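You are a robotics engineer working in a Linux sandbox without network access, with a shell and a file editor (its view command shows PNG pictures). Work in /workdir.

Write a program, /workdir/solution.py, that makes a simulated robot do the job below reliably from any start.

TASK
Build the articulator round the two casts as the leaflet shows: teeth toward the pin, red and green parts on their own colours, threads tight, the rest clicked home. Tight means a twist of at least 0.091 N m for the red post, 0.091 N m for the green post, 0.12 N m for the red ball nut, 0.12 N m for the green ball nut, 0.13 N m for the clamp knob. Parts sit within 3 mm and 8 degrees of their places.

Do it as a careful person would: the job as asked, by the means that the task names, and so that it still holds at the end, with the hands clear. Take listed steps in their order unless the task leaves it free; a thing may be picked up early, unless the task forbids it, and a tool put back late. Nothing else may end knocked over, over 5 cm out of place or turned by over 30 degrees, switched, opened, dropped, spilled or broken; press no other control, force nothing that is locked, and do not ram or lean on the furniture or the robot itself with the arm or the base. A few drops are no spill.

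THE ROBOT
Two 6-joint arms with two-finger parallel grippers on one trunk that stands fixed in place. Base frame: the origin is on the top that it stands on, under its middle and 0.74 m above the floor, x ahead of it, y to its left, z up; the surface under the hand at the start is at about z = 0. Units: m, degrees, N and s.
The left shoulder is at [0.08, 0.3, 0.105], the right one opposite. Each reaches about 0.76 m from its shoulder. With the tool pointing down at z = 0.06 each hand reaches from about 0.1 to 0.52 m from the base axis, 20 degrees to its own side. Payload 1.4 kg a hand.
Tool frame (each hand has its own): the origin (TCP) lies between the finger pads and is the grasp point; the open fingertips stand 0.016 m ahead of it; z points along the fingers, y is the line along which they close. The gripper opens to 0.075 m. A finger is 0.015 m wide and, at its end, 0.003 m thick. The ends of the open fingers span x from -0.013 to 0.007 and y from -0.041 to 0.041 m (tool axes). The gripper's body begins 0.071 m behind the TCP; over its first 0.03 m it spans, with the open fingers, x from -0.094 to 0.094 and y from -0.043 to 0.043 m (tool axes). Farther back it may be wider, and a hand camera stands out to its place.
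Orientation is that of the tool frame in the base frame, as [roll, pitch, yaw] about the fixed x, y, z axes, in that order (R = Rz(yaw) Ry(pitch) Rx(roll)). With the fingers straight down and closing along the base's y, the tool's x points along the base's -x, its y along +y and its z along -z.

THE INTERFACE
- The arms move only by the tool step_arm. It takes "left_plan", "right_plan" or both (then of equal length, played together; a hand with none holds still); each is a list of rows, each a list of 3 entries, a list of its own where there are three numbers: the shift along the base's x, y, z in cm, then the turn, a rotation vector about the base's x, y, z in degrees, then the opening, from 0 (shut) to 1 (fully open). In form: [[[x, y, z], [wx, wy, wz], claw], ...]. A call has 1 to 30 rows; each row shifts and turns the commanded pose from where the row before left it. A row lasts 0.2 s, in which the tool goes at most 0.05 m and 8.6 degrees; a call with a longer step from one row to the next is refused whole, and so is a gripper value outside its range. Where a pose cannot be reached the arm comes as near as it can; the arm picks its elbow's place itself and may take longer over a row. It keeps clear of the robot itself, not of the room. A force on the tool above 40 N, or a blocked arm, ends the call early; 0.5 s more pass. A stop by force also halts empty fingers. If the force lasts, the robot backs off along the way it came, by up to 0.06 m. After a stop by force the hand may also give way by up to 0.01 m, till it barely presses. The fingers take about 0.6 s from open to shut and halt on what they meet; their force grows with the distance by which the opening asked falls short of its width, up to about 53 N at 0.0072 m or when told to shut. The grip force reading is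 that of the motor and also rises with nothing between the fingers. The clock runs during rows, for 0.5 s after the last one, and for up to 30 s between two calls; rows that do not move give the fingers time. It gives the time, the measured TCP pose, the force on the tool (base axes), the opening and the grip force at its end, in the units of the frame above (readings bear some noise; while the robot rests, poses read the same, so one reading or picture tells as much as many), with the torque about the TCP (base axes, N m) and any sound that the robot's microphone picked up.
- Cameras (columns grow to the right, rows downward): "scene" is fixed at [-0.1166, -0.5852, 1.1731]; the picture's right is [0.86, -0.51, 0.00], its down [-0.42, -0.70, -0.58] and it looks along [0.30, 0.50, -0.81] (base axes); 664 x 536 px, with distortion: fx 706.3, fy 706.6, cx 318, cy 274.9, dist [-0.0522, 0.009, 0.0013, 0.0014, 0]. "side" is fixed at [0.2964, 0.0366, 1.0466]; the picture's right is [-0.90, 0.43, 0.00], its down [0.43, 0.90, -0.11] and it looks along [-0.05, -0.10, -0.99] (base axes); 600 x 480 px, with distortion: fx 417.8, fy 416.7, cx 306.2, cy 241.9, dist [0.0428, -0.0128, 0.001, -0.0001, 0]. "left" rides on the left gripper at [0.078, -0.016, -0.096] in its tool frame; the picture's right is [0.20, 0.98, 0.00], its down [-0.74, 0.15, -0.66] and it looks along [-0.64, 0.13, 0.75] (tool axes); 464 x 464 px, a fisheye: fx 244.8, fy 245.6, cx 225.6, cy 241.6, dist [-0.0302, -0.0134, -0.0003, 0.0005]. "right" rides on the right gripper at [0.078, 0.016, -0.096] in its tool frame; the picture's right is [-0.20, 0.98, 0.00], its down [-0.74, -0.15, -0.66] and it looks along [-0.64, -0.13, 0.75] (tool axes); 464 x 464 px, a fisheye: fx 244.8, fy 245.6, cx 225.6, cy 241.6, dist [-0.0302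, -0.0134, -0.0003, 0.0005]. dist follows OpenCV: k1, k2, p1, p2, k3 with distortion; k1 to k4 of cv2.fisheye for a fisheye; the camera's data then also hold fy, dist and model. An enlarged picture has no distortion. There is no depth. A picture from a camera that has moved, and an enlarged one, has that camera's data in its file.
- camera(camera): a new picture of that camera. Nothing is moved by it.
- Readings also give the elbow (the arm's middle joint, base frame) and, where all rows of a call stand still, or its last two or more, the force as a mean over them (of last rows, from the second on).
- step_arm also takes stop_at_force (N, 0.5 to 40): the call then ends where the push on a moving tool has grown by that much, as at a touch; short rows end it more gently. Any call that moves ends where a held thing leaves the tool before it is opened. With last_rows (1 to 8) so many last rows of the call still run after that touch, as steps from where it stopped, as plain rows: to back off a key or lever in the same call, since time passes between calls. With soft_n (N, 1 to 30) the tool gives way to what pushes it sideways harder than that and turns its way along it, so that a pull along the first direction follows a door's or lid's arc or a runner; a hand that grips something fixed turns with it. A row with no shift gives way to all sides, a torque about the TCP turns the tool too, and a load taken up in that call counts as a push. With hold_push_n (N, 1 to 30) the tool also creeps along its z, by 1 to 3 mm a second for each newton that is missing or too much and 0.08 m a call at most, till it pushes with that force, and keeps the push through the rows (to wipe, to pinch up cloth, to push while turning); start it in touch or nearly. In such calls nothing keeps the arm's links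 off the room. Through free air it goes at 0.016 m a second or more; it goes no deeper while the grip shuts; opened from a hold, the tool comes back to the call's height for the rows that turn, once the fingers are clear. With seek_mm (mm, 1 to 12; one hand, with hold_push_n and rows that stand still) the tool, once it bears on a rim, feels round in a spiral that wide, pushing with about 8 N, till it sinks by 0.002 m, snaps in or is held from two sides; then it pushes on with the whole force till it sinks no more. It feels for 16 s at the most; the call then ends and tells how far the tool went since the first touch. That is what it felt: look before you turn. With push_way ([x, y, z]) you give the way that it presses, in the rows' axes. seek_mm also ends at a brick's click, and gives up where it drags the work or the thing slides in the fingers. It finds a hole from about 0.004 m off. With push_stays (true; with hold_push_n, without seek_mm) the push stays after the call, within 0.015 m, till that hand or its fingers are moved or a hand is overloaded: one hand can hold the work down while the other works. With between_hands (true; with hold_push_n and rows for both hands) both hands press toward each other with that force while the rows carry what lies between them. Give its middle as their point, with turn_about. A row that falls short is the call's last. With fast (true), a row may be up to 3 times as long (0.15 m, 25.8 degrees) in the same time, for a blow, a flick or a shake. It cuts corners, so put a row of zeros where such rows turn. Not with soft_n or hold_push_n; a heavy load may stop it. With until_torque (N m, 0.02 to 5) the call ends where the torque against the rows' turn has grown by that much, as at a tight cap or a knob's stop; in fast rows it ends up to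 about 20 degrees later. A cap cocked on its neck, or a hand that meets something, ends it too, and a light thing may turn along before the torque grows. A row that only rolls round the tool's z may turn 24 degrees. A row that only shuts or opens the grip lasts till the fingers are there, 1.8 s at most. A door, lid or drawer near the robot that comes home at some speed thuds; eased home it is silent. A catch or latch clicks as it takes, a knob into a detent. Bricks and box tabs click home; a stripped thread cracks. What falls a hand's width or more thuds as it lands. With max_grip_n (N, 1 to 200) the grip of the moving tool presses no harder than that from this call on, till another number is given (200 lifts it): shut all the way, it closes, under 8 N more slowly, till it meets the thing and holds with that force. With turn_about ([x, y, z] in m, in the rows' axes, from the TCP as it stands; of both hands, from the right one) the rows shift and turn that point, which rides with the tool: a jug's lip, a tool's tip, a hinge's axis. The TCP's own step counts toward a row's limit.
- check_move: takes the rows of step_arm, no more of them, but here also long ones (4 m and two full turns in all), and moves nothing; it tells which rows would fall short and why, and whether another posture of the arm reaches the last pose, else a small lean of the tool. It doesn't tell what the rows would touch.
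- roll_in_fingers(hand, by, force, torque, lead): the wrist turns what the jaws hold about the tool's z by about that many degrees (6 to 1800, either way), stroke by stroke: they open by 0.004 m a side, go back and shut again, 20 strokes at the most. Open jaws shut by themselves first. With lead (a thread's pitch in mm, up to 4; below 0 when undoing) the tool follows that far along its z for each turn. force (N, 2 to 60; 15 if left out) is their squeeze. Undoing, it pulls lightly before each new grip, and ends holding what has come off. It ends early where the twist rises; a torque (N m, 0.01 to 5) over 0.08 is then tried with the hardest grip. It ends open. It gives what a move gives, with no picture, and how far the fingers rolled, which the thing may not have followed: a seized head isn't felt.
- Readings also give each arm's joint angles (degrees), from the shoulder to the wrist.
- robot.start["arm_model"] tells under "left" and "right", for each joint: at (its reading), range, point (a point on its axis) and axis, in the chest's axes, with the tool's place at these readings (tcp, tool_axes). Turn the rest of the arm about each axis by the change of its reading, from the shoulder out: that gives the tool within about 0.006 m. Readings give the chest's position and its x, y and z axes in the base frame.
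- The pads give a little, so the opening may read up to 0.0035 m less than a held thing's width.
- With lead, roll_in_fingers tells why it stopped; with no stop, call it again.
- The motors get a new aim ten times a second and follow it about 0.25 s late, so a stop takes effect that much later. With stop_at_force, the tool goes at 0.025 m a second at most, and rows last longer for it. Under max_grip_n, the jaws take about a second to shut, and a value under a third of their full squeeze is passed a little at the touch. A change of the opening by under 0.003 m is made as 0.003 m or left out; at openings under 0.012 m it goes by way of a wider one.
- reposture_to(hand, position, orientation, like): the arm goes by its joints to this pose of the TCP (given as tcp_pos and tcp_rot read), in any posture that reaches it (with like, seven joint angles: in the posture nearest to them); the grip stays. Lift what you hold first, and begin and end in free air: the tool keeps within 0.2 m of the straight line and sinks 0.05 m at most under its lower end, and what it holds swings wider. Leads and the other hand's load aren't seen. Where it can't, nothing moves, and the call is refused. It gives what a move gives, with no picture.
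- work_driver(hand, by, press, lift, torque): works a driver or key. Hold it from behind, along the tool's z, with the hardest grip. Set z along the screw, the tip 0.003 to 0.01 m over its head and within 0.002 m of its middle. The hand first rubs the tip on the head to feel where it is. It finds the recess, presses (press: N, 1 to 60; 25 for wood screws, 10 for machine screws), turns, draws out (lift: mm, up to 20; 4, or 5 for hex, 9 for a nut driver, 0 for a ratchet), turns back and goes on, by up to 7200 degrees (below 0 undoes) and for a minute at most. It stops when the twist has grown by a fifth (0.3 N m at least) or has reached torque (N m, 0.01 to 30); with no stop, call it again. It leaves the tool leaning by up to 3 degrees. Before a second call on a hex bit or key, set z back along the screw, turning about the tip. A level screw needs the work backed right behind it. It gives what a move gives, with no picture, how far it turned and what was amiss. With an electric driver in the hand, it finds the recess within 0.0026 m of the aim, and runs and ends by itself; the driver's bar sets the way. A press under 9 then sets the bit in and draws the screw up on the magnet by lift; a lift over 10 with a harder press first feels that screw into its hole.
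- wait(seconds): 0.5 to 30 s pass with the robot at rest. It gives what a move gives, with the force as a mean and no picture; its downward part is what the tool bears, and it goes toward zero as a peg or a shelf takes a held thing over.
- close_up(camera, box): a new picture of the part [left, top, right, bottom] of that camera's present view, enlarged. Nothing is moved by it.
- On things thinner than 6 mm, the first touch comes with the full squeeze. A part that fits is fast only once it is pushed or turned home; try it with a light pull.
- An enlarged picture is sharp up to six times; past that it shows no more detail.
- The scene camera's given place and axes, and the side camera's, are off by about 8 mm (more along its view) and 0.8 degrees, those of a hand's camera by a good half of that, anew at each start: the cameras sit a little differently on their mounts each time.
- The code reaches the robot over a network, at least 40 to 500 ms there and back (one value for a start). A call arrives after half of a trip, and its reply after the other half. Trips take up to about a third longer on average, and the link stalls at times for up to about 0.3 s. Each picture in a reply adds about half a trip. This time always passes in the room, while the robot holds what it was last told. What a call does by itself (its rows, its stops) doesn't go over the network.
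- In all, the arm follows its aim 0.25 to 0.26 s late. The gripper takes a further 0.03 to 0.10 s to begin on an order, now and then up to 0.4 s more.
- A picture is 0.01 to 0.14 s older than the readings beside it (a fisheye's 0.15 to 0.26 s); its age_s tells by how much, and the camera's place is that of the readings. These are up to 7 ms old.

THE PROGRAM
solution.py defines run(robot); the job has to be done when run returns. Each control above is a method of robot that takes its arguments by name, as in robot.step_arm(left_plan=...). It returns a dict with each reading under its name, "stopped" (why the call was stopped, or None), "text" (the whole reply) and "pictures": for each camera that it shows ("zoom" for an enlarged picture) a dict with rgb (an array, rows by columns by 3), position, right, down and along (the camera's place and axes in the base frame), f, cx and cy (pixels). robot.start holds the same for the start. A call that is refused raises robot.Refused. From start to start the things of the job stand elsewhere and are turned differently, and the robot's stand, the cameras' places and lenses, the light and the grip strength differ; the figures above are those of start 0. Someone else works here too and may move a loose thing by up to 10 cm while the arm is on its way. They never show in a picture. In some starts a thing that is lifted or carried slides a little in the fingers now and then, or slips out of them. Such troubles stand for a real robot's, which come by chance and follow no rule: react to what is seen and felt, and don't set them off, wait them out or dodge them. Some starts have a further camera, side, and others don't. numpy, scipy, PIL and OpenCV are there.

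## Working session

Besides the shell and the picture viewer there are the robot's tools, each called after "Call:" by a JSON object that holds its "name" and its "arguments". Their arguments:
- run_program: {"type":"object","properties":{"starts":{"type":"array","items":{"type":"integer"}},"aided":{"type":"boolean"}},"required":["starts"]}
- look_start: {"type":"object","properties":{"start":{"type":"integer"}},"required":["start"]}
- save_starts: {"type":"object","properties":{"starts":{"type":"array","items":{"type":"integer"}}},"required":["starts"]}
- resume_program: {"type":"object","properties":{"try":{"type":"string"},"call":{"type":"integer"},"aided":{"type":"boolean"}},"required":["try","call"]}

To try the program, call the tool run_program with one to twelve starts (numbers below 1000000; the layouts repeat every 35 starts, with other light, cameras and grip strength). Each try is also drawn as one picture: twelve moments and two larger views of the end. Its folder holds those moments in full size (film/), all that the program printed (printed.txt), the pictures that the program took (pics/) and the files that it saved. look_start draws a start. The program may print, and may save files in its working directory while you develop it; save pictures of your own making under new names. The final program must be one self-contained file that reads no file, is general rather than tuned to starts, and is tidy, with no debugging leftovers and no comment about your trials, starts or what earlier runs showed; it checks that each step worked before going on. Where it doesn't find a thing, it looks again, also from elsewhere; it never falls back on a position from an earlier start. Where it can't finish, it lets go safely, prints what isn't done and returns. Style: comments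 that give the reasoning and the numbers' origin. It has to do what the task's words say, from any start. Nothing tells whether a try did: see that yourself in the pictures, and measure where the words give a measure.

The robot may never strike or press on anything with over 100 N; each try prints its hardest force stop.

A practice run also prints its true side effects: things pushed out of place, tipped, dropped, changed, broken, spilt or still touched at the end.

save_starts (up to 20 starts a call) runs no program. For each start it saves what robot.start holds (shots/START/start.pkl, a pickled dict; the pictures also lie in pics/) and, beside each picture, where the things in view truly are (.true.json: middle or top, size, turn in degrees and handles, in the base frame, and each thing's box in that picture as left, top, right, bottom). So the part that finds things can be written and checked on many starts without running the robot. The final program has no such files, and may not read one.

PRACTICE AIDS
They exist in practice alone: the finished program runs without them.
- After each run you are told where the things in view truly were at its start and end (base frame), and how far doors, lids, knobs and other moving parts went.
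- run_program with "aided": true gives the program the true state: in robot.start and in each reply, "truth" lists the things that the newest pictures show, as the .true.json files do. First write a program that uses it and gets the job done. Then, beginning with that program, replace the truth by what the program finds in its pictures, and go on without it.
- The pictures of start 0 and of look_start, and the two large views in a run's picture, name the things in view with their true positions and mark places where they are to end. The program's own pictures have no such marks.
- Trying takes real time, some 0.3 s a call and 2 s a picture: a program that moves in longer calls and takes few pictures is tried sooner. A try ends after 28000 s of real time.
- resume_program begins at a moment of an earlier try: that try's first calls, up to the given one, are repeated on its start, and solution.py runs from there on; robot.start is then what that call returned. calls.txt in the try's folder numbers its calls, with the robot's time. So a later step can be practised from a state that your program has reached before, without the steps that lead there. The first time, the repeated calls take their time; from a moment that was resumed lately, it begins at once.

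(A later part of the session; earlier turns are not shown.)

```bash
cd /workdir; cat src/32_parts.py src/36_belief.py src/38_kit.py
```

```text
# The parts, measured in enlarged pictures by fitting these very shapes to their edges. Each has z up as
# it sits in the articulator, its origin in its lowest face, x toward green and y toward the hinge.

T_SHAPE = [[0, 1, 2, 7, 8, 9], [2, 3, 4, 5, 6, 7]]      # the two convex pieces of a frame's outline
CAST_OUTLINE = mirrored([(10, -27), (23.3, -17.3), (29.7, -3.3), (29.7, 21), (23.2, 27)])


def lower_frame():
    s = Shape()
    s.slab(mirrored([(16, -80), (36, -30), (36, 28), (64, 40), (64, 70)]), 3.4, 15.5, BLUE, convex=T_SHAPE)
    for x, colour in ((-1, RED), (1, GREEN)):
        s.spot(11.5, 15.5, (50 * x, 56), colour)
        s.peg(3, 15.5, 27, (50 * x, 56))
        s.peg(2.5, 15.5, 23, (21 * x, 0))
    s.peg(4, 15.5, 21.7, (0, -64), chamfer=1.5)
    return s.finish()


def post(colour):
    s = Shape()
    s.lathe([(8, 0), (8, 61.4), (7.4, 62)], colour)
    s.peg(3, 62, 79)
    s.spot(3.3, 0)
    return s.finish()


def cross_bar():
    s = Shape()
    s.slab(octagon(62, 9.9, 4.9), 0, 7.8, STEEL)
    for x in (-50, 50):
        s.spot(3.5, 7.8, (x, 0))
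    return s.finish()


def ball_nut(colour):
    s = Shape()
    s.lathe([(8.8, 0), (8.8, 11), (7.9, 12)], colour)
    s.ball(6, 18.4, STEEL)
    s.spot(3.1, 0)
    return s.finish()


def black_plate():
    s = Shape()
    s.slab(octagon(29, 25, 8), 0, 8, BLACK)
    s.slab(octagon(10, 14, 2.8), 8, 13, BLACK, top=octagon(8.8, 12.8, 2.8))
    for x in (-21, 21):
        s.spot(3.1, 8, (x, 0))
    return s.finish()


def pin_table():
    s = Shape()
    s.lathe([(14, 2.1), (14, 9.5), (13.4, 10)], WHITE)
    s.piece(np.vstack([at_height(circle(11, 12), z) for z in (0, 2.1)]), ANY)
    s.spot(4.5, 0)
    return s.finish()


def horseshoe(s, colour, foot, shoulder, crown):
    """Gum and teeth. Only the foot of the gum is a crisp edge."""
    gum = ([(0, -25.3), (14, -21.5), (23.4, -10.6), (28.2, 5), (28.2, 22.5)],
           [(0, -5.5), (3, -5.5), (6, -5.5), (13, 7), (17, 24.5)])
    teeth = ([(0, -20), (11, -17), (19, -8), (24, 4), (25, 16)], [(0, -16), (8, -13), (14, -6), (18, 5), (19, 17)])
    for side in (-1, 1):
        for k in range(4):
            s.piece(np.vstack([at_height(np.multiply(line[k:k + 2], (side, 1)), z)
                               for lines, z in ((gum, foot), (gum, shoulder), (teeth, crown)) for line in lines]), colour)
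    return at_height(mirrored(gum[0] + gum[1][::-1])[:-1], foot)


def lower_cast():
    s = Shape()
    s.slab(CAST_OUTLINE, 0.4, 12, WHITE)
    s.loop(np.delete(horseshoe(s, YELLOW, 12, 19, 32.5), 9, 0))
    return s.finish()


def upper_cast():
    s = Shape()
    s.slab(np.multiply(CAST_OUTLINE, 0.985), 21.9, 36.7, WHITE)
    s.slab(octagon(9.8, 14.2, 2.5), 36.7, 42, WHITE, top=octagon(8.8, 13.1, 2.5))
    horseshoe(s, BLUE, 21.9, 13, 0)
    return s.finish()


def orange_plate():
    s = Shape()
    s.slab(octagon(29, 25, 7.9), 0, 7.7, ORANGE)
    s.peg(3, 7.7, 29.8)
    s.peg(2.5, 7.7, 15, (0, -17))
    return s.finish()


def upper_frame():
    s = Shape()
    s.slab(mirrored([(11, -75), (20, -26), (20, 28), (64, 42), (64, 70)]), 0, 12.9, BLUE, convex=T_SHAPE)
    for x in (-50, 50):
        s.peg(4, 12.9, 18.8, (x, 56), chamfer=1.5)
    s.peg(2.5, 12.9, 19.8, (0, 46))
    for radius, y in ((3.5, 0), (3, -17), (4.4, -64)):
        s.spot(radius, 12.9, (0, y))
    return s.finish()


def guide_pin():
    s = Shape()
    s.lathe([(1, 0), (3, 4), (3, 89.6)], STEEL)
    s.lathe([(6.9, 89.6), (6.9, 102.8)], YELLOW)
    return s.finish()


def clamp_knob():
    s = Shape()
    s.lathe([(8.2, 0), (8.2, 4)], BLACK)
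    s.lathe([(12.8, 4), (12.8, 13), (11.5, 14.5)], BLACK)
    s.spot(3.1, 0)
    return s.finish()


def support_pin():
    s = Shape()
    s.lathe([(6, 0), (6, 32)], STEEL)
    s.lathe([(6.5, 32), (6.5, 37.2), (3.9, 40.2)], BLACK)
    s.spot(3.3, 0)
    return s.finish()


def joint_cap():
    s = Shape()
    s.lathe([(11, 0), (11, 8.2), (8.5, 10.8)], YELLOW)
    s.spot(4.6, 0)
    return s.finish()


def rack():
    """The loose board that the posts and the guide pin stand in; the red post is at its origin."""
    s = Shape()
    s.slab(np.add(octagon(101.8, 44, 4), (84.3, -24.4)), 0, 10, WOOD)
    s.slab(np.add(octagon(11, 11, 3), (168, 0)), 10, 40.5, WOOD)
    s.lathe([(2.2, 10), (2.2, 18)], WOOD, (126, 0))
    return s.finish()


def finger(way):
    """In tool axes, with its gripping face at y = 0 and its back toward way times y."""
    s = Shape()
    sections = [np.array([[FINGER_FRONT, inner, z], [FINGER_FRONT, outer, z], [heel, outer, z], [heel, inner, z]])
                * (1, way, 1) for z, inner, outer, heel in FINGER_SECTIONS]
    s.loop(sections[0])
    for a, b in zip(sections, sections[1:]):
        s.piece(np.r_[a, b], BLACK)
        for k in (0, 1) if b is sections[-1] else (0, 1, 3):
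            s.edge(a[k], b[k])
    return s.finish()


# ======================================================================================
# What is believed about the arms, the cameras and the parts: one extended Kalman filter. The
# readings are off by degrees, so every picture of a part also calibrates the arm that took it.
# A twist is (speed at the base origin, turn), so that a point p moves by speed + turn x p.
# ======================================================================================

def skew(v):
    return np.array([[0, -v[2], v[1]], [v[2], 0, -v[0]], [-v[1], v[0], 0]])


def twist_from_step(T):
    """Turns a step of pose T, as nudged() takes it, into a twist."""
    matrix = np.eye(6)
    matrix[:3, 3:] = skew(T[:3, 3])
    return matrix


class Node:
    """A pose within its parent's."""

    def __init__(self, value, parent=None):
        self.value, self.parent = value, parent

    @property
    def T(self):
        return self.value if self.parent is None else self.parent.T @ self.value

    def changed(self, value, step):
        return nudged(value, step)

    def twists(self):
        """The twist that each of its own unknowns gives it."""
        outer = np.eye(3) if self.parent is None else self.parent.T[:3, :3]
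        return twist_from_step(self.T) @ np.kron(np.eye(2), outer)


class Body(Node):
    def __init__(self, shape, value, parent=None):
        super().__init__(value, parent)
        self.shape = shape


class Wrist(Node):
    """The true tool pose of an arm. Its unknowns are six joint offsets, six amounts of play, and
    how far joints 2 to 4 sag under the arm's weight (radians per N m)."""

    # The offsets are the task's "2 to 6 degrees"; play and sag were measured against a fixed part.
    PLAY = np.array([0.16, 0.1, 0.12, 0.1, 0.1, 0.16]) * DEG
    SPREAD = np.r_[np.array([1.2, 1.2, 1.5, 2.0, 1.5, 3.0]) * DEG, PLAY, np.array([0.1, 0.25, 0.4]) * DEG]
    USUAL_TORQUES = (7.0, 4.7, 0.0)                     # over the middle of the bench

    def __init__(self, side, reading):
        super().__init__(np.r_[np.zeros(12), np.array([0.05, 0.3, 0.3]) * DEG])
        self.side, self.reading = side, reading
        self.cache = None, None, None

    def error(self, reading):
        """True joint angles less the read ones."""
        error = self.value[:6] + self.value[6:12]
        error[1:4] += self.value[12:] * (weight_torques(reading) - self.USUAL_TORQUES)
        return error

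    @property
    def q(self):
        return self.reading + self.error(self.reading)

    @property
    def T(self):
        if self.cache[0] is not self.value or self.cache[1] is not self.reading:
            self.cache = self.value, self.reading, forward(self.side, self.q)
        return self.cache[2]

    def changed(self, value, step):
        return value + step

    def twists(self):
        joints = twist_from_step(self.T) @ jacobian(self.side, self.q)
        return np.c_[joints, joints, joints[:, 1:4] * (weight_torques(self.reading) - self.USUAL_TORQUES)]


class Belief:
    """Evidence is first proposed, which moves the nodes, and then either accepted or rejected."""

    def __init__(self):
        self.slots, self.covariance = {}, np.zeros((0, 0))
        self.before = self.step = self.after = None

    def add(self, node, spread):
        """Takes a node in, or forgets all that was known of it; spread are standard deviations."""
        if node not in self.slots:
            count = len(self.covariance)
            self.slots[node] = slice(count, count + len(spread))
            self.covariance = np.pad(self.covariance, (0, len(spread)))
        self.covariance[self.slots[node]] = self.covariance[:, self.slots[node]] = 0
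        self.loosen(node, spread)

    def loosen(self, node, spread):
        spread = np.asarray(spread, float)
        self.covariance[self.slots[node], self.slots[node]] += np.diag(spread ** 2) if spread.ndim == 1 else spread

    def twists(self, node):
        """The twist that each unknown gives a node."""
        matrix = np.zeros((6, len(self.covariance)))
        while node is not None:
            if node in self.slots:
                matrix[:, self.slots[node]] = node.twists()
            node = node.parent
        return matrix

    def doubt(self, node, against=None, point=None):
        """Covariance of the shift (at point) and turn of a node as seen from another."""
        rows = np.linalg.inv(twist_from_step(node.T if point is None else pose(point))) @ (
            self.twists(node) - self.twists(against))
        return rows @ self.covariance @ rows.T

    def hand_over(self, node, parent):
        """Gives a node another parent, leaving it where it is."""
        relative, T = self.twists(node) - self.twists(parent), node.T
        node.parent, node.value = parent, T if parent is None else inv(parent.T) @ T
        change = np.eye(len(self.covariance))
        change[self.slots[node]] = np.linalg.solve(node.twists(), relative)
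        self.covariance = change @ self.covariance @ change.T

    def move_arm(self, wrist, reading):
        """A joint that has turned by a degree or so has taken up its play anew."""
        kept = np.exp(-np.abs(reading - wrist.reading) / (1.0 * DEG) - 0.03)
        scale = np.ones(len(self.covariance))
        scale[self.slots[wrist]][6:12] = kept
        self.covariance *= np.outer(scale, scale)
        drift = 0.15 * DEG * np.sqrt(np.abs(reading - wrist.reading))   # for all that this model leaves out
        self.loosen(wrist, np.r_[drift, wrist.PLAY * np.sqrt(1 - kept ** 2), np.zeros(3)])
        wrist.value, wrist.reading = wrist.value * scale[self.slots[wrist]], reading

    def propose(self, evidence):
        """One Gauss-Newton step. Each item of evidence holds the rows that make a measured quantity
        of the unknowns, its information matrix, and that matrix times what the quantity lacks."""
        count = len(self.covariance)
        if self.before is None:
            self.before, self.step = {node: node.value for node in self.slots}, np.zeros(count)
        information, pull = np.zeros((count, count)), np.zeros(count)
        for rows, weight, lack in evidence:
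            information += rows.T @ weight @ rows
            pull += rows.T @ lack
        used = np.flatnonzero(information.any(0))
        information, reach = information[np.ix_(used, used)], self.covariance[:, used]
        gain = reach @ np.linalg.inv(np.eye(len(used)) + information @ reach[used])
        self.step = gain @ (pull[used] + information @ self.step[used])
        self.after = gain @ information, reach
        for node, slot in self.slots.items():
            if self.step[slot].any() or node.value is not self.before[node]:
                node.value = node.changed(self.before[node], self.step[slot])

    def surprise(self):
        """By how many standard deviations the proposal moves the unknown that it moves most."""
        return np.abs(self.step / np.sqrt(np.diag(self.covariance) + 1e-14)).max()

    def accept(self):
        covariance = self.covariance - self.after[0] @ self.after[1].T
        self.covariance, self.before = (covariance + covariance.T) / 2, None

    def reject(self):
        for node, value in (self.before or {}).items():
            node.value = value
        self.before = None

    def state(self, node, point, direction, lack, spread, against=None):
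        """Accepts as known that a point of a node lies farther along a direction by lack."""
        row = np.r_[direction, np.cross(point, direction)] @ (self.twists(node) - self.twists(against))
        self.propose([(row[None], np.array([[spread ** -2.0]]), np.array([lack * spread ** -2.0]))])
        self.accept()



# ======================================================================================
# The kit: where each part belongs, how it may lie about, and where it can be held.
# ======================================================================================

ROUND = 24                                              # a round part is tried in so many spins


def leaning(degrees):
    """Which way is up, in the axes of a part that has fallen over by an angle about its x."""
    return rot(X * degrees * DEG) @ Z


Grips = namedtuple("Grips", "pose width price")


def grips_at(sites, is_round):
    """The tool poses, in a part's axes, that hold it at the sites: from every side round the line of
    closing and to several depths. Deep holds at the first site are the cheapest."""
    grips = []
    for number, (point, line, width, (least, most)) in enumerate(sites):
        for angle, flip in itertools.product(np.arange(-180, 180, 7.5), (0,) if is_round else (0, 180)):
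            axes = swing(Y, line) @ rot(Y * angle * DEG) @ TOOL_DOWN @ rot(Z * flip * DEG)
            for depth in np.linspace(least, most, 1 + min(5, round((most - least) / 1.3))):
                grips.append((pose(np.multiply(point, MM) + axes @ (Z * depth * MM - TIP), axes), width * MM,
                              0.3 * number + math.exp((least - depth) / 3)))
    return Grips(*map(np.array, zip(*grips))) if grips else None


class Part(Body):
    """Lengths are given in millimetres.

    seat: its place in the lower frame, and the part that carries it.
    spins: how many turns about z leave it the same.
    rests: which way may be up when it lies about, the usual ways first; rare ones follow after None.
    grips: the point between the pads, the line of closing, the width, and the range of how far the
        fingertips may pass that point.
    travel: how far it goes down from first meeting a peg to its seat; thread: how much of that is screwed.
    twist: what the task asks of a thread, in N m.
    layings: the ways, besides the first of rests, that it may be set down for a new grip.
    loose: it neither screws nor clicks, but is held by later parts.
    mark: a sphere round the feature that tells which way it lies, where its outline does not.
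    """

    def __init__(self, name, shape, colour, seat, on=None, spins=1, rests=(0,), grips=(), travel=0, thread=0,
                 twist=0.0, layings=(), loose=False, mark=None):
        super().__init__(shape, pose(0.27 * X))         # till it is seen, the search for it begins mid-bench
        self.name, self.colour, self.on, self.spins, self.loose = name, colour, on, spins, loose
        self.seat, self.stages, self.thread = pose(np.multiply(seat, MM)), np.ravel(travel) * MM, thread * MM
        self.travel = self.stages[0]
        self.usual = list(rests).index(None) if None in rests else len(rests)
        self.rests = [leaning(rest) if np.isscalar(rest) else rest for rest in rests if rest is not None]
        self.layings = [(self.rests[0], 0.0)] + [(leaning(angle), 1.0) for angle in layings]
        self.grips = grips_at(grips, spins == ROUND)
        self.small = shape.radius < 0.025 or spins == ROUND   # such a one often lies on top of another
        self.score, self.home, self.clicked = 0.0, False, False
        self.mark, self.twist, self.turned = mark, twist, 0.0
        self.cramped = 0                                # how often there seemed to be no room to take it
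        self.duds = []                                  # where it seemed to be, but was not from close by

    def resting(self, up, yaws):
        """Its poses with that way up and its middle over the origin, one for each of the yaws."""
        rotation = swing(up, Z) if up[2] > -0.999 else rot(X * math.pi)
        place = -rotation @ self.shape.middle
        place[2] = -(self.shape.hull @ up).min()
        return pose(rotation=rot(np.outer(yaws, Z))) @ pose(place, rotation)


def kit():
    """The parts in the order of the leaflet."""
    disc, hole = (0, 38, None, 180, 90, 142), (0, 0, 0, 5.5)
    frame = Part("lower frame", lower_frame(), BLUE, (0, 0, 0))
    posts = [Part(name + " post", post(colour), colour, (x, 56, 16), frame, ROUND, (0, None, 90),
                  [((0, 0, 50), Y, 16, (4, 17))], travel=11, thread=4, twist=0.091, layings=(90,))
             for name, colour, x in (("red", RED, -50), ("green", GREEN, 50))]
    bar = Part("cross bar", cross_bar(), STEEL, (0, 56, 78), frame, 2, (0, None, 90),
               [((x, 0, 3.9), Y, 19.8, (0, 3)) for x in (0, -25, 25)], travel=17, loose=True)
    nuts = [Part(name + " ball nut", ball_nut(colour), colour, (x, 56, 86), on, ROUND, (90, 108, 0),
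                 [((0, 0, 6.5), Y, 17.7, (1.5, 8))], travel=9, thread=6, twist=0.12)
            for name, colour, x, on in (("red", RED, -50, posts[0]), ("green", GREEN, 50, posts[1]))]
    plate_grips = [((0, 0, 4), line, width, (0, 12)) for line, width in ((X, 58), (Y, 50), (X + Y, 65), (Y - X, 65))]
    cast_faces = [(0, 5, X, 59.4), (0, 0, Y, 54), (6.5, 0, (0.63, 0.77, 0), 62.7), (-6.5, 0, (-0.63, 0.77, 0), 62.7)]
    black = Part("black plate", black_plate(), BLACK, (0, 0, 16), frame, 2, (0, None, 180, 90), plate_grips,
                 travel=7, layings=(90,), loose=True, mark=(0, 0, 11, 17))
    table = Part("pin table", pin_table(), WHITE, (0, -64, 16), frame, ROUND, disc,
                 [((0, 0, 5.5), Y, 28, (1.5, 8))], travel=6, layings=(90, 97), mark=hole)
    lower = Part("lower cast", lower_cast(), YELLOW, (0, 0, 24), black, 1, (0, None, 180, -90),
                 [((x, y, 6), line, width, (1.5, 12)) for x, y, line, width in cast_faces],
                 travel=5, layings=(-90,), loose=True)
    upper = Part("upper cast", upper_cast(), WHITE, (0, 0, 56), lower, 1, (0, None, 180, -90),
                 [((x, y, 30), line, width - 0.8, (3, 12)) for x, y, line, width in cast_faces],
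                 travel=5, layings=(-90,), loose=True)
    orange = Part("orange plate", orange_plate(), ORANGE, (0, 0, 93), upper, 1, (0, None, 139, -139, 90),
                  plate_grips, travel=5, layings=(90,), loose=True, mark=(0, -17, 12, 6))
    top = Part("upper frame", upper_frame(), BLUE, (0, 0, 101), orange, 1, (0, None, 180, -90),
               [((0, 15, 6.5), X, 40, (1.5, 12))], travel=(22, 9), layings=(-90,), loose=True,
               mark=(0, 46, 17, 6))
    pin = Part("guide pin", guide_pin(), YELLOW, (0, -64, 26), top, ROUND, (0, None, -87),
               [((0, 0, 96), Y, 13.8, (3, 8))], travel=88, loose=True)
    knob = Part("clamp knob", clamp_knob(), BLACK, (0, 0, 114), orange, ROUND, disc,
                [((0, 0, 8.5), Y, 25.6, (2, 7))], travel=9, thread=6, twist=0.13, layings=(90, 97), mark=hole)
    support = Part("support pin", support_pin(), BLACK, (0, 46, 114), top, ROUND, (90, None, 0),
                   [((0, 0, 22), Y, 12, (1.5, 12))], travel=7)
    caps = [Part("joint cap", joint_cap(), YELLOW, (x, 56, 114), top, ROUND, (0, 38, 180, None, 90, 142),
                 [((0, 0, 4.5), Y, 22, (0, 8))], travel=6, layings=(90, 97), mark=hole) for x in (-50, 50)]
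    return [frame, *posts, bar, *nuts, black, table, lower, upper, orange, top, pin, knob, support, *caps]
```

```bash
cd /workdir; cat src/50_arm.py src/62_room.py src/44_camera.py
```

```text
# ======================================================================================
# Moving an arm. Joint angles are true ones, as believed, unless they are called readings.
# ======================================================================================

FULL_OPENING = 0.075
# Fitted to the logged aims, readings and forces of many moves: the stiffness of the joints (N m per
# radian), how far a sliding joint trails its aim (give or take 0.2 degrees), and how much farther
# joints 2 to 4 do for each N m that they bear.
STIFFNESS = np.array([80, 80, 80, 10, 10, 10])
LAG = np.array([0.53, 0.38, 0.5, 0.72, 0.88, 0.82]) * DEG
LAG_UNDER_LOAD = np.array([0.125, 0.125, 0.45]) * DEG
CLOSE_ENOUGH = np.array([0.06, 0.1, 0.1, 0.07, 0.08, 0.2]) * DEG       # about the readings' noise


def read_pose(reply, side):
    return pose(reply[side + "_tcp_pos"], Rotation.from_euler("xyz", reply[side + "_tcp_rot"], degrees=True).as_matrix())


def joint_line(*stations, step=2 * DEG):
    return np.vstack([stations[0]] + [np.linspace(a, b, 2 + int(np.abs(b - a).max() / step))[1:]
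                                      for a, b in zip(stations, stations[1:])])


class Arm:
    def __init__(self, robot, belief, side):
        self.robot, self.belief, self.side = robot, belief, side
        self.aim = read_pose(robot.start, side)         # the commanded pose, which the rows count from
        self.wrist = Wrist(side, inverse(side, self.aim))
        belief.add(self.wrist, Wrist.SPREAD)
        self.camera = Camera(robot, belief, side, self.wrist)
        self.fingers = [Body(finger(way), np.eye(4), self.wrist) for way in (-1, 1)]
        self.opening, self.load, self.held_width, self.clicks = FULL_OPENING, None, 0.0, 0
        self.partner = None
        self.extra_lags = np.zeros((2, 6))              # learned, for joints that turn backward and forward
        self.shunned = []                               # postures in which something has gone wrong
        # Turned to its own side and drawn up, it is out of the other's way and of the fixed cameras'.
        self.parking = np.array([95 if side == "left" else -95, 6, 63, 80, 0, 0]) * DEG
        self.note(robot.start)

    def note(self, reply):
        self.reply, self.width = reply, reply[self.side + "_gripper_width"]
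        self.force, self.torque = (np.array(reply[self.side + name]) for name in ("_wrist_force", "_torque"))
        heard = set(re.findall("snap|click|pop", reply.get("text", "")))
        self.clicks += bool(heard - {"pop"}) - ("pop" in heard)         # a push fit pops as it comes out
        self.belief.move_arm(self.wrist, inverse(self.side, read_pose(reply, self.side)))
        for body, way in zip(self.fingers, (-1, 1)):
            body.value = pose(Y * way * self.width / 2)

    def spheres(self, q):
        """Its bulk in a posture, without the thin blades of the fingers."""
        fingers = finger_spheres(self.width)
        hand = np.vstack([fingers[fingers[:, 3] > 0.012], hand_spheres(self.side)])
        return np.vstack([placed(forward(self.side, q), hand), link_spheres(self.side, q)])

    def own_ends(self):
        """The fingers and what they carry, in tool axes."""
        spheres = finger_spheres(max(self.width, self.opening))
        return spheres if self.load is None else np.vstack([spheres, placed(self.load.value, self.load.shape.spheres)])

    def ends(self, q):
        return placed(forward(self.side, q), self.own_ends())

    def from_shunned(self, q):
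        """How far each of a stack of postures is from the shunned ones. The roll matters least."""
        weights = (1, 1, 1, 0.7, 0.7, 0.4)
        return cdist(q * weights, np.array(self.shunned) * weights).min(1) if self.shunned else np.full(len(q), math.pi)

    def reading_for(self, q):
        return q - self.wrist.error(q - self.wrist.error(q))

    def room(self, q):
        """As joint_room(), for the readings that go with these angles."""
        return joint_room(q - self.wrist.value[:6])

    def send(self, aims, **options):
        """Plays one row for each of the joint aims. Tells whether all of them were carried out."""
        rows, longest = [], 3 if options.get("fast") else 1
        for q in aims:
            T = forward(self.side, np.clip(q, JOINT_LOW, JOINT_HIGH))
            step = difference(T, self.aim)
            count = 1 + int(max(np.linalg.norm(step[:3]) / 0.048, np.linalg.norm(step[3:]) / (8.4 * DEG)) / longest)
            rows += [[(step[:3] * 100 / count).tolist(), (step[3:] / DEG / count).tolist(),
                      self.opening / FULL_OPENING]] * count
            self.aim = T
        for first in range(0, len(rows), 30):
            self.note(self.robot.step_arm(**{self.side + "_plan": rows[first:first + 30]}, **options))
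            self.partner.note(self.reply)               # an arm at rest creeps, by some millimetres a minute
            if self.reply["stopped"] or "out of reach" in self.reply["text"]:
                self.regain_aim()
                return False
        return True

    def regain_aim(self):
        """After a call that ended early the commanded pose is known only if the reply tells of it."""
        reply, self.aim = self.reply, read_pose(self.reply, self.side)
        if "now the measured one" not in reply["text"]:
            try:
                self.note(self.robot.reposture_to(hand=self.side, position=reply[self.side + "_tcp_pos"],
                                                  orientation=reply[self.side + "_tcp_rot"],
                                                  like=reply[self.side + "_joint angles"]))
            except self.robot.Refused:
                pass

    def lead(self):
        return inverse(self.side, self.aim) - self.wrist.reading

    def lag(self, way, q=None):
        """How far the aim must be ahead for the joints to slide in the ways given by signs."""
        lag = LAG + np.where(way > 0, self.extra_lags[1], self.extra_lags[0])
        lag[1:4] += LAG_UNDER_LOAD * np.abs(weight_torques(self.wrist.reading if q is None else q))
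        return way * lag

    def resting_lead(self):
        """The lead that is farthest from making any joint slide."""
        return (self.lag(np.ones(6)) + self.lag(-np.ones(6))) / 2

    def learn_lags(self, turned):
        """Friction differs with the start, the posture and the load. In free air a joint that has just
        turned shows its lag, and one that has not shows how large that is at least."""
        for row, way in enumerate((-1, 1)):
            excess = way * (self.lead() - self.lag(np.full(6, way)))
            self.extra_lags[row] += np.where(turned * way > 0.2 * DEG, 0.6 * excess, np.maximum(excess, 0))
        self.extra_lags = self.extra_lags.clip(-1.2 * LAG, 1.5 * LAG)

    def follow(self, path, speed=0.045, push=None, **options):
        """Moves along a dense joint path, speed metres a row at most and gently at both ends. With push,
        a point and a force, the hand is in touch with something."""
        readings = np.array([self.wrist.reading] + [self.reading_for(q) for q in path[1:]])
        readings[1:, 3] = np.minimum(readings[1:, 3], 85.5 * DEG)       # at its very end joint 4 falls short
        poses = forward(self.side, readings)
        steps = np.array([difference(b, a) for a, b in zip(poses, poses[1:])])
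        # The longest turn of a row, 8.6 degrees, counts as much as its longest shift, 0.05 m.
        lengths = np.maximum(np.linalg.norm(steps[:, :3], axis=1), np.linalg.norm(steps[:, 3:], axis=1) / 3.1) + 1e-9
        gone = np.cumsum(lengths) - lengths / 2
        rows = np.r_[0, np.cumsum(lengths / np.minimum(speed, 0.004 + 0.7 * np.minimum(gone, lengths.sum() - gone)))]
        times = np.linspace(0, rows[-1], 2 + int(rows[-1]))
        readings = np.stack([np.interp(times, rows, column) for column in readings.T], 1)
        aims, way, run = [], np.zeros(6), np.zeros(6)
        for before, after in zip(readings, readings[1:]):
            way = np.where(np.abs(after - before) > 0.02 * DEG, np.sign(after - before), way)
            run = np.maximum(run * way, 0) * way + after - before
            aims.append(after + self.lag(way, after) + (self.bias_for(*push, after + self.wrist.error(after)) if push else 0))
        done = self.send(aims + aims[-1:], **options)
        if done and not push:
            self.learn_lags(run + self.wrist.reading - readings[-1])
        return done

    def line_to(self, T):
        """The joint path that takes the tool straight to T, leaning it only where it must."""
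        start = self.wrist.T
        step = difference(T, start)
        count = 2 + int(max(np.linalg.norm(step[:3]) / (3 * MM), np.linalg.norm(step[3:]) / (2 * DEG)))
        poses = np.array([nudged(start, step * share) for share in np.linspace(0, 1, count)])
        path = inverse(self.side, poses)
        if self.room(path[1:]).min() < 0:
            path = np.where(self.room(path)[:, None] < 0, inverse_leaning(self.side, poses), path)
        if np.isnan(path).any():
            raise Setback("the arm does not reach")
        return path

    def point_jacobian(self, point, q=None):
        q = self.wrist.q if q is None else q
        matrix = jacobian(self.side, q)
        matrix[:3] += np.cross(matrix[3:].T, point - forward(self.side, q)[:3, 3]).T
        return matrix

    def fine_turns(self, point, shift, turn):
        """The turns of four joints that shift a point of the hand and turn it about the vertical. Joint 2
        makes the last way down; the others are the wrist's, which run smoothly, unless it leans far."""
        matrix, options = self.point_jacobian(point)[[0, 1, 2, 5]], []
        for joints, price in (([1, 3, 4, 5], 1), ([1, 2, 4, 5], 3), ([0, 1, 3, 5], 3), ([0, 1, 2, 5], 5)):
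            solver = np.linalg.pinv(matrix[:, joints])
            turns = np.zeros(6)
            turns[joints] = solver @ np.r_[shift, turn]
            options.append((price * np.linalg.norm(solver[:, :3]), turns))
        return min(options, key=lambda option: option[0])[1]

    def bias_for(self, point, force, q=None):
        """How far the aim must lie beyond the joints for a point of the hand to exert a force."""
        return self.point_jacobian(point, q)[:3].T @ force / STIFFNESS

    def creep(self, turns):
        """Turns joints by small angles, watching the readings; the others are left at rest."""
        goal, way = self.wrist.reading + turns, np.sign(turns)
        for _ in range(4):
            before = self.wrist.reading
            way *= (goal - before) * way > CLOSE_ENOUGH
            if not way.any():
                break
            self.send([np.where(way, goal + self.lag(way), before + self.resting_lead())] * 2)
            self.learn_lags(self.wrist.reading - before)
        self.relax()

    def sink(self, angle, bias=0.0):
        """Lowers the hand by joint 2 alone, so that friction holds the others where they were set."""
        second = np.eye(6)[1]
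        start = self.wrist.reading + np.where(second, self.lag(second * np.sign(angle)), self.resting_lead())
        aims = [start + second * angle * share for share in np.linspace(0, 1, 3 + int(abs(angle) / (0.5 * DEG)))[1:]]
        return self.send(aims + [aims[-1] + bias / 2, aims[-1] + bias])

    def relax(self):
        self.send([self.wrist.reading + self.resting_lead()])

    def ease_off(self):
        """Takes a push away gently, so that the hand does not spring."""
        rest = self.resting_lead()
        self.send([self.wrist.reading + rest + (self.lead() - rest) * share for share in (0.7, 0.4, 0.1, -0.1)])
        self.relax()

    def set_grip(self, opening, **options):
        self.opening = float(opening)
        return self.send([inverse(self.side, self.aim)], **options)


# ======================================================================================
# What else is on the bench. Nothing is known of it but that it is not bare bench: wherever a camera
# sees bare bench, the line of sight is empty, and the rest of the room counts as taken.
# ======================================================================================

BENCH_EDGE = -0.05                                      # the bench begins just behind the arms' plates
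TALLEST = 0.16                                          # of the other tools on it, by the scene pictures


def wide_parts(mask, area):
    """The faces of things are smooth too, but they are small and their edges cut them off."""
    mask = cv2.morphologyEx(mask, cv2.MORPH_OPEN, np.ones((3, 3)))
    _, labels, stats, _ = cv2.connectedComponentsWithStats(mask, connectivity=4)
    return mask * (stats[labels, cv2.CC_STAT_AREA] > area)


class Room:
    CELL, LEVEL, TOP = 4 * MM, 8 * MM, 0.4
    LOW, HIGH = np.array([-0.2, -0.95]), np.array([0.9, 0.95])

    def __init__(self):
        self.shape = tuple(((self.HIGH - self.LOW) / self.CELL).round().astype(int))
        self.grid = (np.dstack(np.indices(self.shape)) + 0.5) * self.CELL + self.LOW
        self.levels = np.arange(0, self.TOP, self.LEVEL)
        self.glimpses, self.heights, self.taken, self.field = [], np.zeros(self.shape), np.zeros(self.shape, bool), None
        self.yields = np.zeros(self.shape, np.uint8)    # how often each cell has been made to give way
        self.foot = np.full(self.shape[1], np.inf)      # of the leaflets: its x for each cell along y

    def cells(self, points):
        return (points[..., :2] - self.LOW) / self.CELL - 0.5

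    def glimpse(self, camera, rgb, blockers):
        """Keeps the smooth grey pixels of a whole picture, till the cameras are calibrated."""
        image = cv2.GaussianBlur(rgb.astype(np.float32) / np.float32(camera.neutral), (0, 0), 1.0)
        grey = image.mean(2)
        slope = cv2.magnitude(cv2.Sobel(image, -1, 1, 0), cv2.Sobel(image, -1, 0, 1)).max(2) / 8 / (grey + 25)
        bare = (slope < 0.02) & (np.ptp(image, axis=2) < 0.16 * (grey + 15)) & (grey > 0.2 * np.percentile(grey, 80))
        reading = camera.wrist and camera.wrist.reading
        self.glimpses.append((camera, reading, bare.astype(np.uint8), blockers))

    def bare_ground(self, glimpse, bodies):
        """The eye of a glimpse, the cells in its view, and those where it saw bench or a known body."""
        camera, reading, bare, blockers = glimpse
        T = camera.mount.value
        if reading is not None:
            T = forward(camera.name, reading + camera.wrist.error(reading)) @ T
        eye = T[:3, 3]
        local = apply(inv(T), at_height(self.grid.reshape(-1, 2), 0)).reshape(*self.shape, 3)
        pixels = camera.pixels(local[..., :2] / np.maximum(local[..., 2:], 1e-3)).astype(np.float32)

        def shadow(points):
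            return self.cells(eye + (points - eye) * eye[2] / np.maximum(eye[2] - points[:, 2:], 0.02))[:, ::-1]
        shown = (local[..., 2] > 0.3 * np.linalg.norm(local, axis=2)) & ((pixels > 0) & (pixels < camera.size)).all(2)
        shown = shown.astype(np.uint8)
        for sphere in blockers[blockers[:, 2] + blockers[:, 3] < eye[2]]:
            rim = sphere[:3] + at_height(circle(sphere[3], 8), 0) @ swing(Z, unit(sphere[:3] - eye)).T
            cv2.fillConvexPoly(shown, cv2.convexHull(shadow(rim).round().astype(np.int32)), 0)
        seen = shown & (cv2.remap(bare, pixels, None, cv2.INTER_NEAREST) | silhouette(shadow, bodies, self.shape, 2))
        return eye, shown, wide_parts(seen, 0.02 / self.CELL ** 2)

    def carve(self, bodies):
        """Works out how high things may stand in each cell."""
        grounds = [self.bare_ground(glimpse, bodies) for glimpse in self.glimpses]
        shown, seen = (sum(ground[k].astype(float) for ground in grounds) for k in (1, 2))
        # The blank parts of a leaflet look like bench too, but in another place from each eye.
        x, y = np.moveaxis(self.grid, -1, 0)
        floor = wide_parts(np.uint8(seen >= np.maximum((0.3 + 0.22 * ramp(x, 0.36, 0.42)) * shown, 1)), 0.1 / self.CELL ** 2)
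        votes = np.zeros((len(self.levels),) + self.shape, np.uint8)
        for eye, _, bare in grounds:
            for level, z in enumerate(self.levels[self.levels < 0.85 * eye[2]]):
                scale = 1 - z / eye[2]
                shrinking = np.c_[scale * np.eye(2), (1 - scale) * self.cells(eye)[::-1]]
                votes[level] += cv2.warpAffine(bare & floor, shrinking, self.shape[::-1], flags=cv2.INTER_NEAREST)
        empty = votes >= 2
        heights = np.where(empty.any(0), self.levels[empty.argmax(0)], self.TOP)
        # No line of sight passes over the leaflets at the back, behind whose foot no bench shows for
        # 0.12 m. They lean away by 30 degrees or so, and are far wider than any gap in that foot.
        hidden = np.array([floor[row - 1] & ~floor[row:row + 30].any(0) for row in range(len(x))]) & (x > 0.37)
        self.foot = ndimage.grey_opening(np.where(hidden.any(0), x[hidden.argmax(0), 0], 0.6), 20)
        heights = np.where(x > self.foot - 0.01, np.maximum(2 * (x - self.foot - self.CELL), 0), np.minimum(heights, TALLEST))
        # Slivers are the shadows of known parts, and the robot's own stand has a shape of its own.
        self.taken = cv2.morphologyEx(np.uint8(heights > 0), cv2.MORPH_OPEN, np.ones((3, 3))) > 0
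        stand = (x < 0) | (np.hypot(x, y) < 0.09) | (x < 0.125) & (np.abs(np.abs(y) - 0.3) < 0.125)
        self.heights = np.where(x < 0.125, np.minimum(heights, 0.03), heights) * (self.taken & ~stand)
        self.forget(bodies)

    def on_leaflet(self, T):
        """What seems to lie there is only a picture of a part."""
        return T[0, 3] > 0.04 + np.interp(T[1, 3], self.grid[0, :, 1], self.foot)

    def outline(self, bodies, margin):
        return silhouette(lambda points: self.cells(points)[:, ::-1], bodies, self.shape, margin)

    def forget(self, parts):
        """Takes known parts and their shadows off the map, and works out the distances from the rest."""
        known = self.outline(parts, 1) & (self.heights < 0.07) | self.outline(parts, 3) & (self.heights < 0.02)
        self.heights[known], self.taken[known] = 0, False
        flat = np.array([cv2.distanceTransform((self.heights <= z).astype(np.uint8), cv2.DIST_L2, 5) for z in self.levels])
        squares = (np.minimum(flat, 25) * self.CELL) ** 2
        for level in range(len(flat) - 1, 0, -1):
            for drop in range(2, min(level, 12) + 1):
                np.minimum(squares[level], squares[level - drop] + ((drop - 1) * self.LEVEL) ** 2, out=squares[level])
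            np.minimum(squares[level], squares[level - 1], out=squares[level])
        self.field = np.sqrt(squares).astype(np.float16)

    def give_way(self, point):
        """Blur and shadows make things seem up to 20 mm bigger; this takes 8 mm off those near a point."""
        near = (np.linalg.norm(self.grid - point[:2], axis=2) < 0.2) & (self.yields < 3)
        self.yields += near
        self.heights[near] = ndimage.grey_erosion(self.heights, 5)[near]
        self.forget([])

    def distance(self, points):
        if self.field is None:
            return points[..., 2]
        cells = self.cells(points).round().astype(int).clip(0, np.subtract(self.shape, 1))
        level = (points[..., 2] / self.LEVEL).round().astype(int).clip(0, len(self.field) - 1)
        return np.minimum(points[..., 2], self.field[level, cells[..., 0], cells[..., 1]])


def picture_pose(picture):
    u, _, v = np.linalg.svd(np.c_[picture["right"], picture["down"], picture["along"]])
    return pose(picture["position"], u @ v)


class Camera(Node):
    """Takes enlarged pictures, which have no distortion, of given places. Its own pose is what a single
    picture is off by from the mount: the readings' noise, and the arm's creep since they were taken."""

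    JITTER = np.repeat([0.5 * MM, 0.1 * DEG], 3)

    def __init__(self, robot, belief, name, wrist=None):
        picture = robot.start["pictures"][name]
        T = picture_pose(picture)
        self.mount = Node(T if wrist is None else inv(forward(name, wrist.reading)) @ T, wrist)
        super().__init__(np.eye(4), self.mount)
        self.robot, self.belief, self.name, self.wrist, self.lens = robot, belief, name, wrist, picture
        # The task puts a fixed camera 8 mm and 0.8 degrees off, and a hand's by a good half of that.
        belief.add(self.mount, np.repeat([8 * MM, 0.8 * DEG], 3) * (1.0 if wrist is None else 0.6))
        self.size = np.array(picture["rgb"].shape[1::-1])
        self.neutral = neutral_colour(picture["rgb"])

    def pixels(self, flat):
        """Where the whole picture shows the directions (x, y, 1), to a pixel or two."""
        lens, radius = self.lens, np.maximum(np.linalg.norm(flat, axis=-1, keepdims=True), 1e-9)
        bent = np.arctan(radius) if lens.get("model") == "fisheye" else radius
        k1, k2 = lens.get("dist", (0, 0))[:2]
        return (lens["cx"], lens["cy"]) + lens["f"] * flat / radius * bent * (1 + k1 * bent ** 2 + k2 * bent ** 4)

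    def sees(self, points, border=8):
        local = apply(inv(self.T), points)
        pixels = self.pixels(local[..., :2] / np.maximum(local[..., 2:], 1e-3))
        return (local[..., 2] > 0.02) & ((pixels > border) & (pixels < self.size - border)).all(-1)

    def look(self, points, margin=0.0):
        """An enlarged picture of those of the points that are in view, or None."""
        self.value = np.eye(4)
        self.belief.add(self, self.JITTER)
        points = np.reshape(points, (-1, 3))
        local = apply(inv(self.T), points[self.sees(points, 0)])
        if not len(local):
            return None
        flat, room = local[:, :2] / local[:, 2:], margin / local[:, 2:]
        low, high = (flat - room).min(0), (flat + room).max(0)
        half = self.size * max(((high - low) / self.size).max(), 1 / (6 * self.lens["f"])) / 2
        # The picture is the rectangle round the box's straightened corners, so the box is the one
        # that fits inside the corners of the rectangle that is wanted.
        corners = self.pixels((low + high) / 2 + half * np.array([[[-1, -1], [1, -1]], [[-1, 1], [1, 1]]]))
        box = np.r_[np.maximum([corners[:, 0, 0].max(), corners[0, :, 1].max()], 0),
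                    np.minimum([corners[:, 1, 0].min(), corners[1, :, 1].min()], self.size - 1)].round()
        if (box[2:] - box[:2]).min() < 12:
            return None
        picture = self.robot.close_up(camera=self.name, box=box.astype(int).tolist())["pictures"]["zoom"]
        # Flutes and threads, which the shapes leave out, would show at more than 4 pixels to the millimetre.
        share = min(1.0, 4 / MM * local[:, 2].mean() / picture["f"])
        rgb = cv2.resize(picture["rgb"].astype(np.float32), None, fx=share, fy=share, interpolation=cv2.INTER_AREA)
        return View(rgb, picture["f"] * share, np.add((picture["cx"], picture["cy"]), 0.5) * share - 0.5, self, self.neutral)
```

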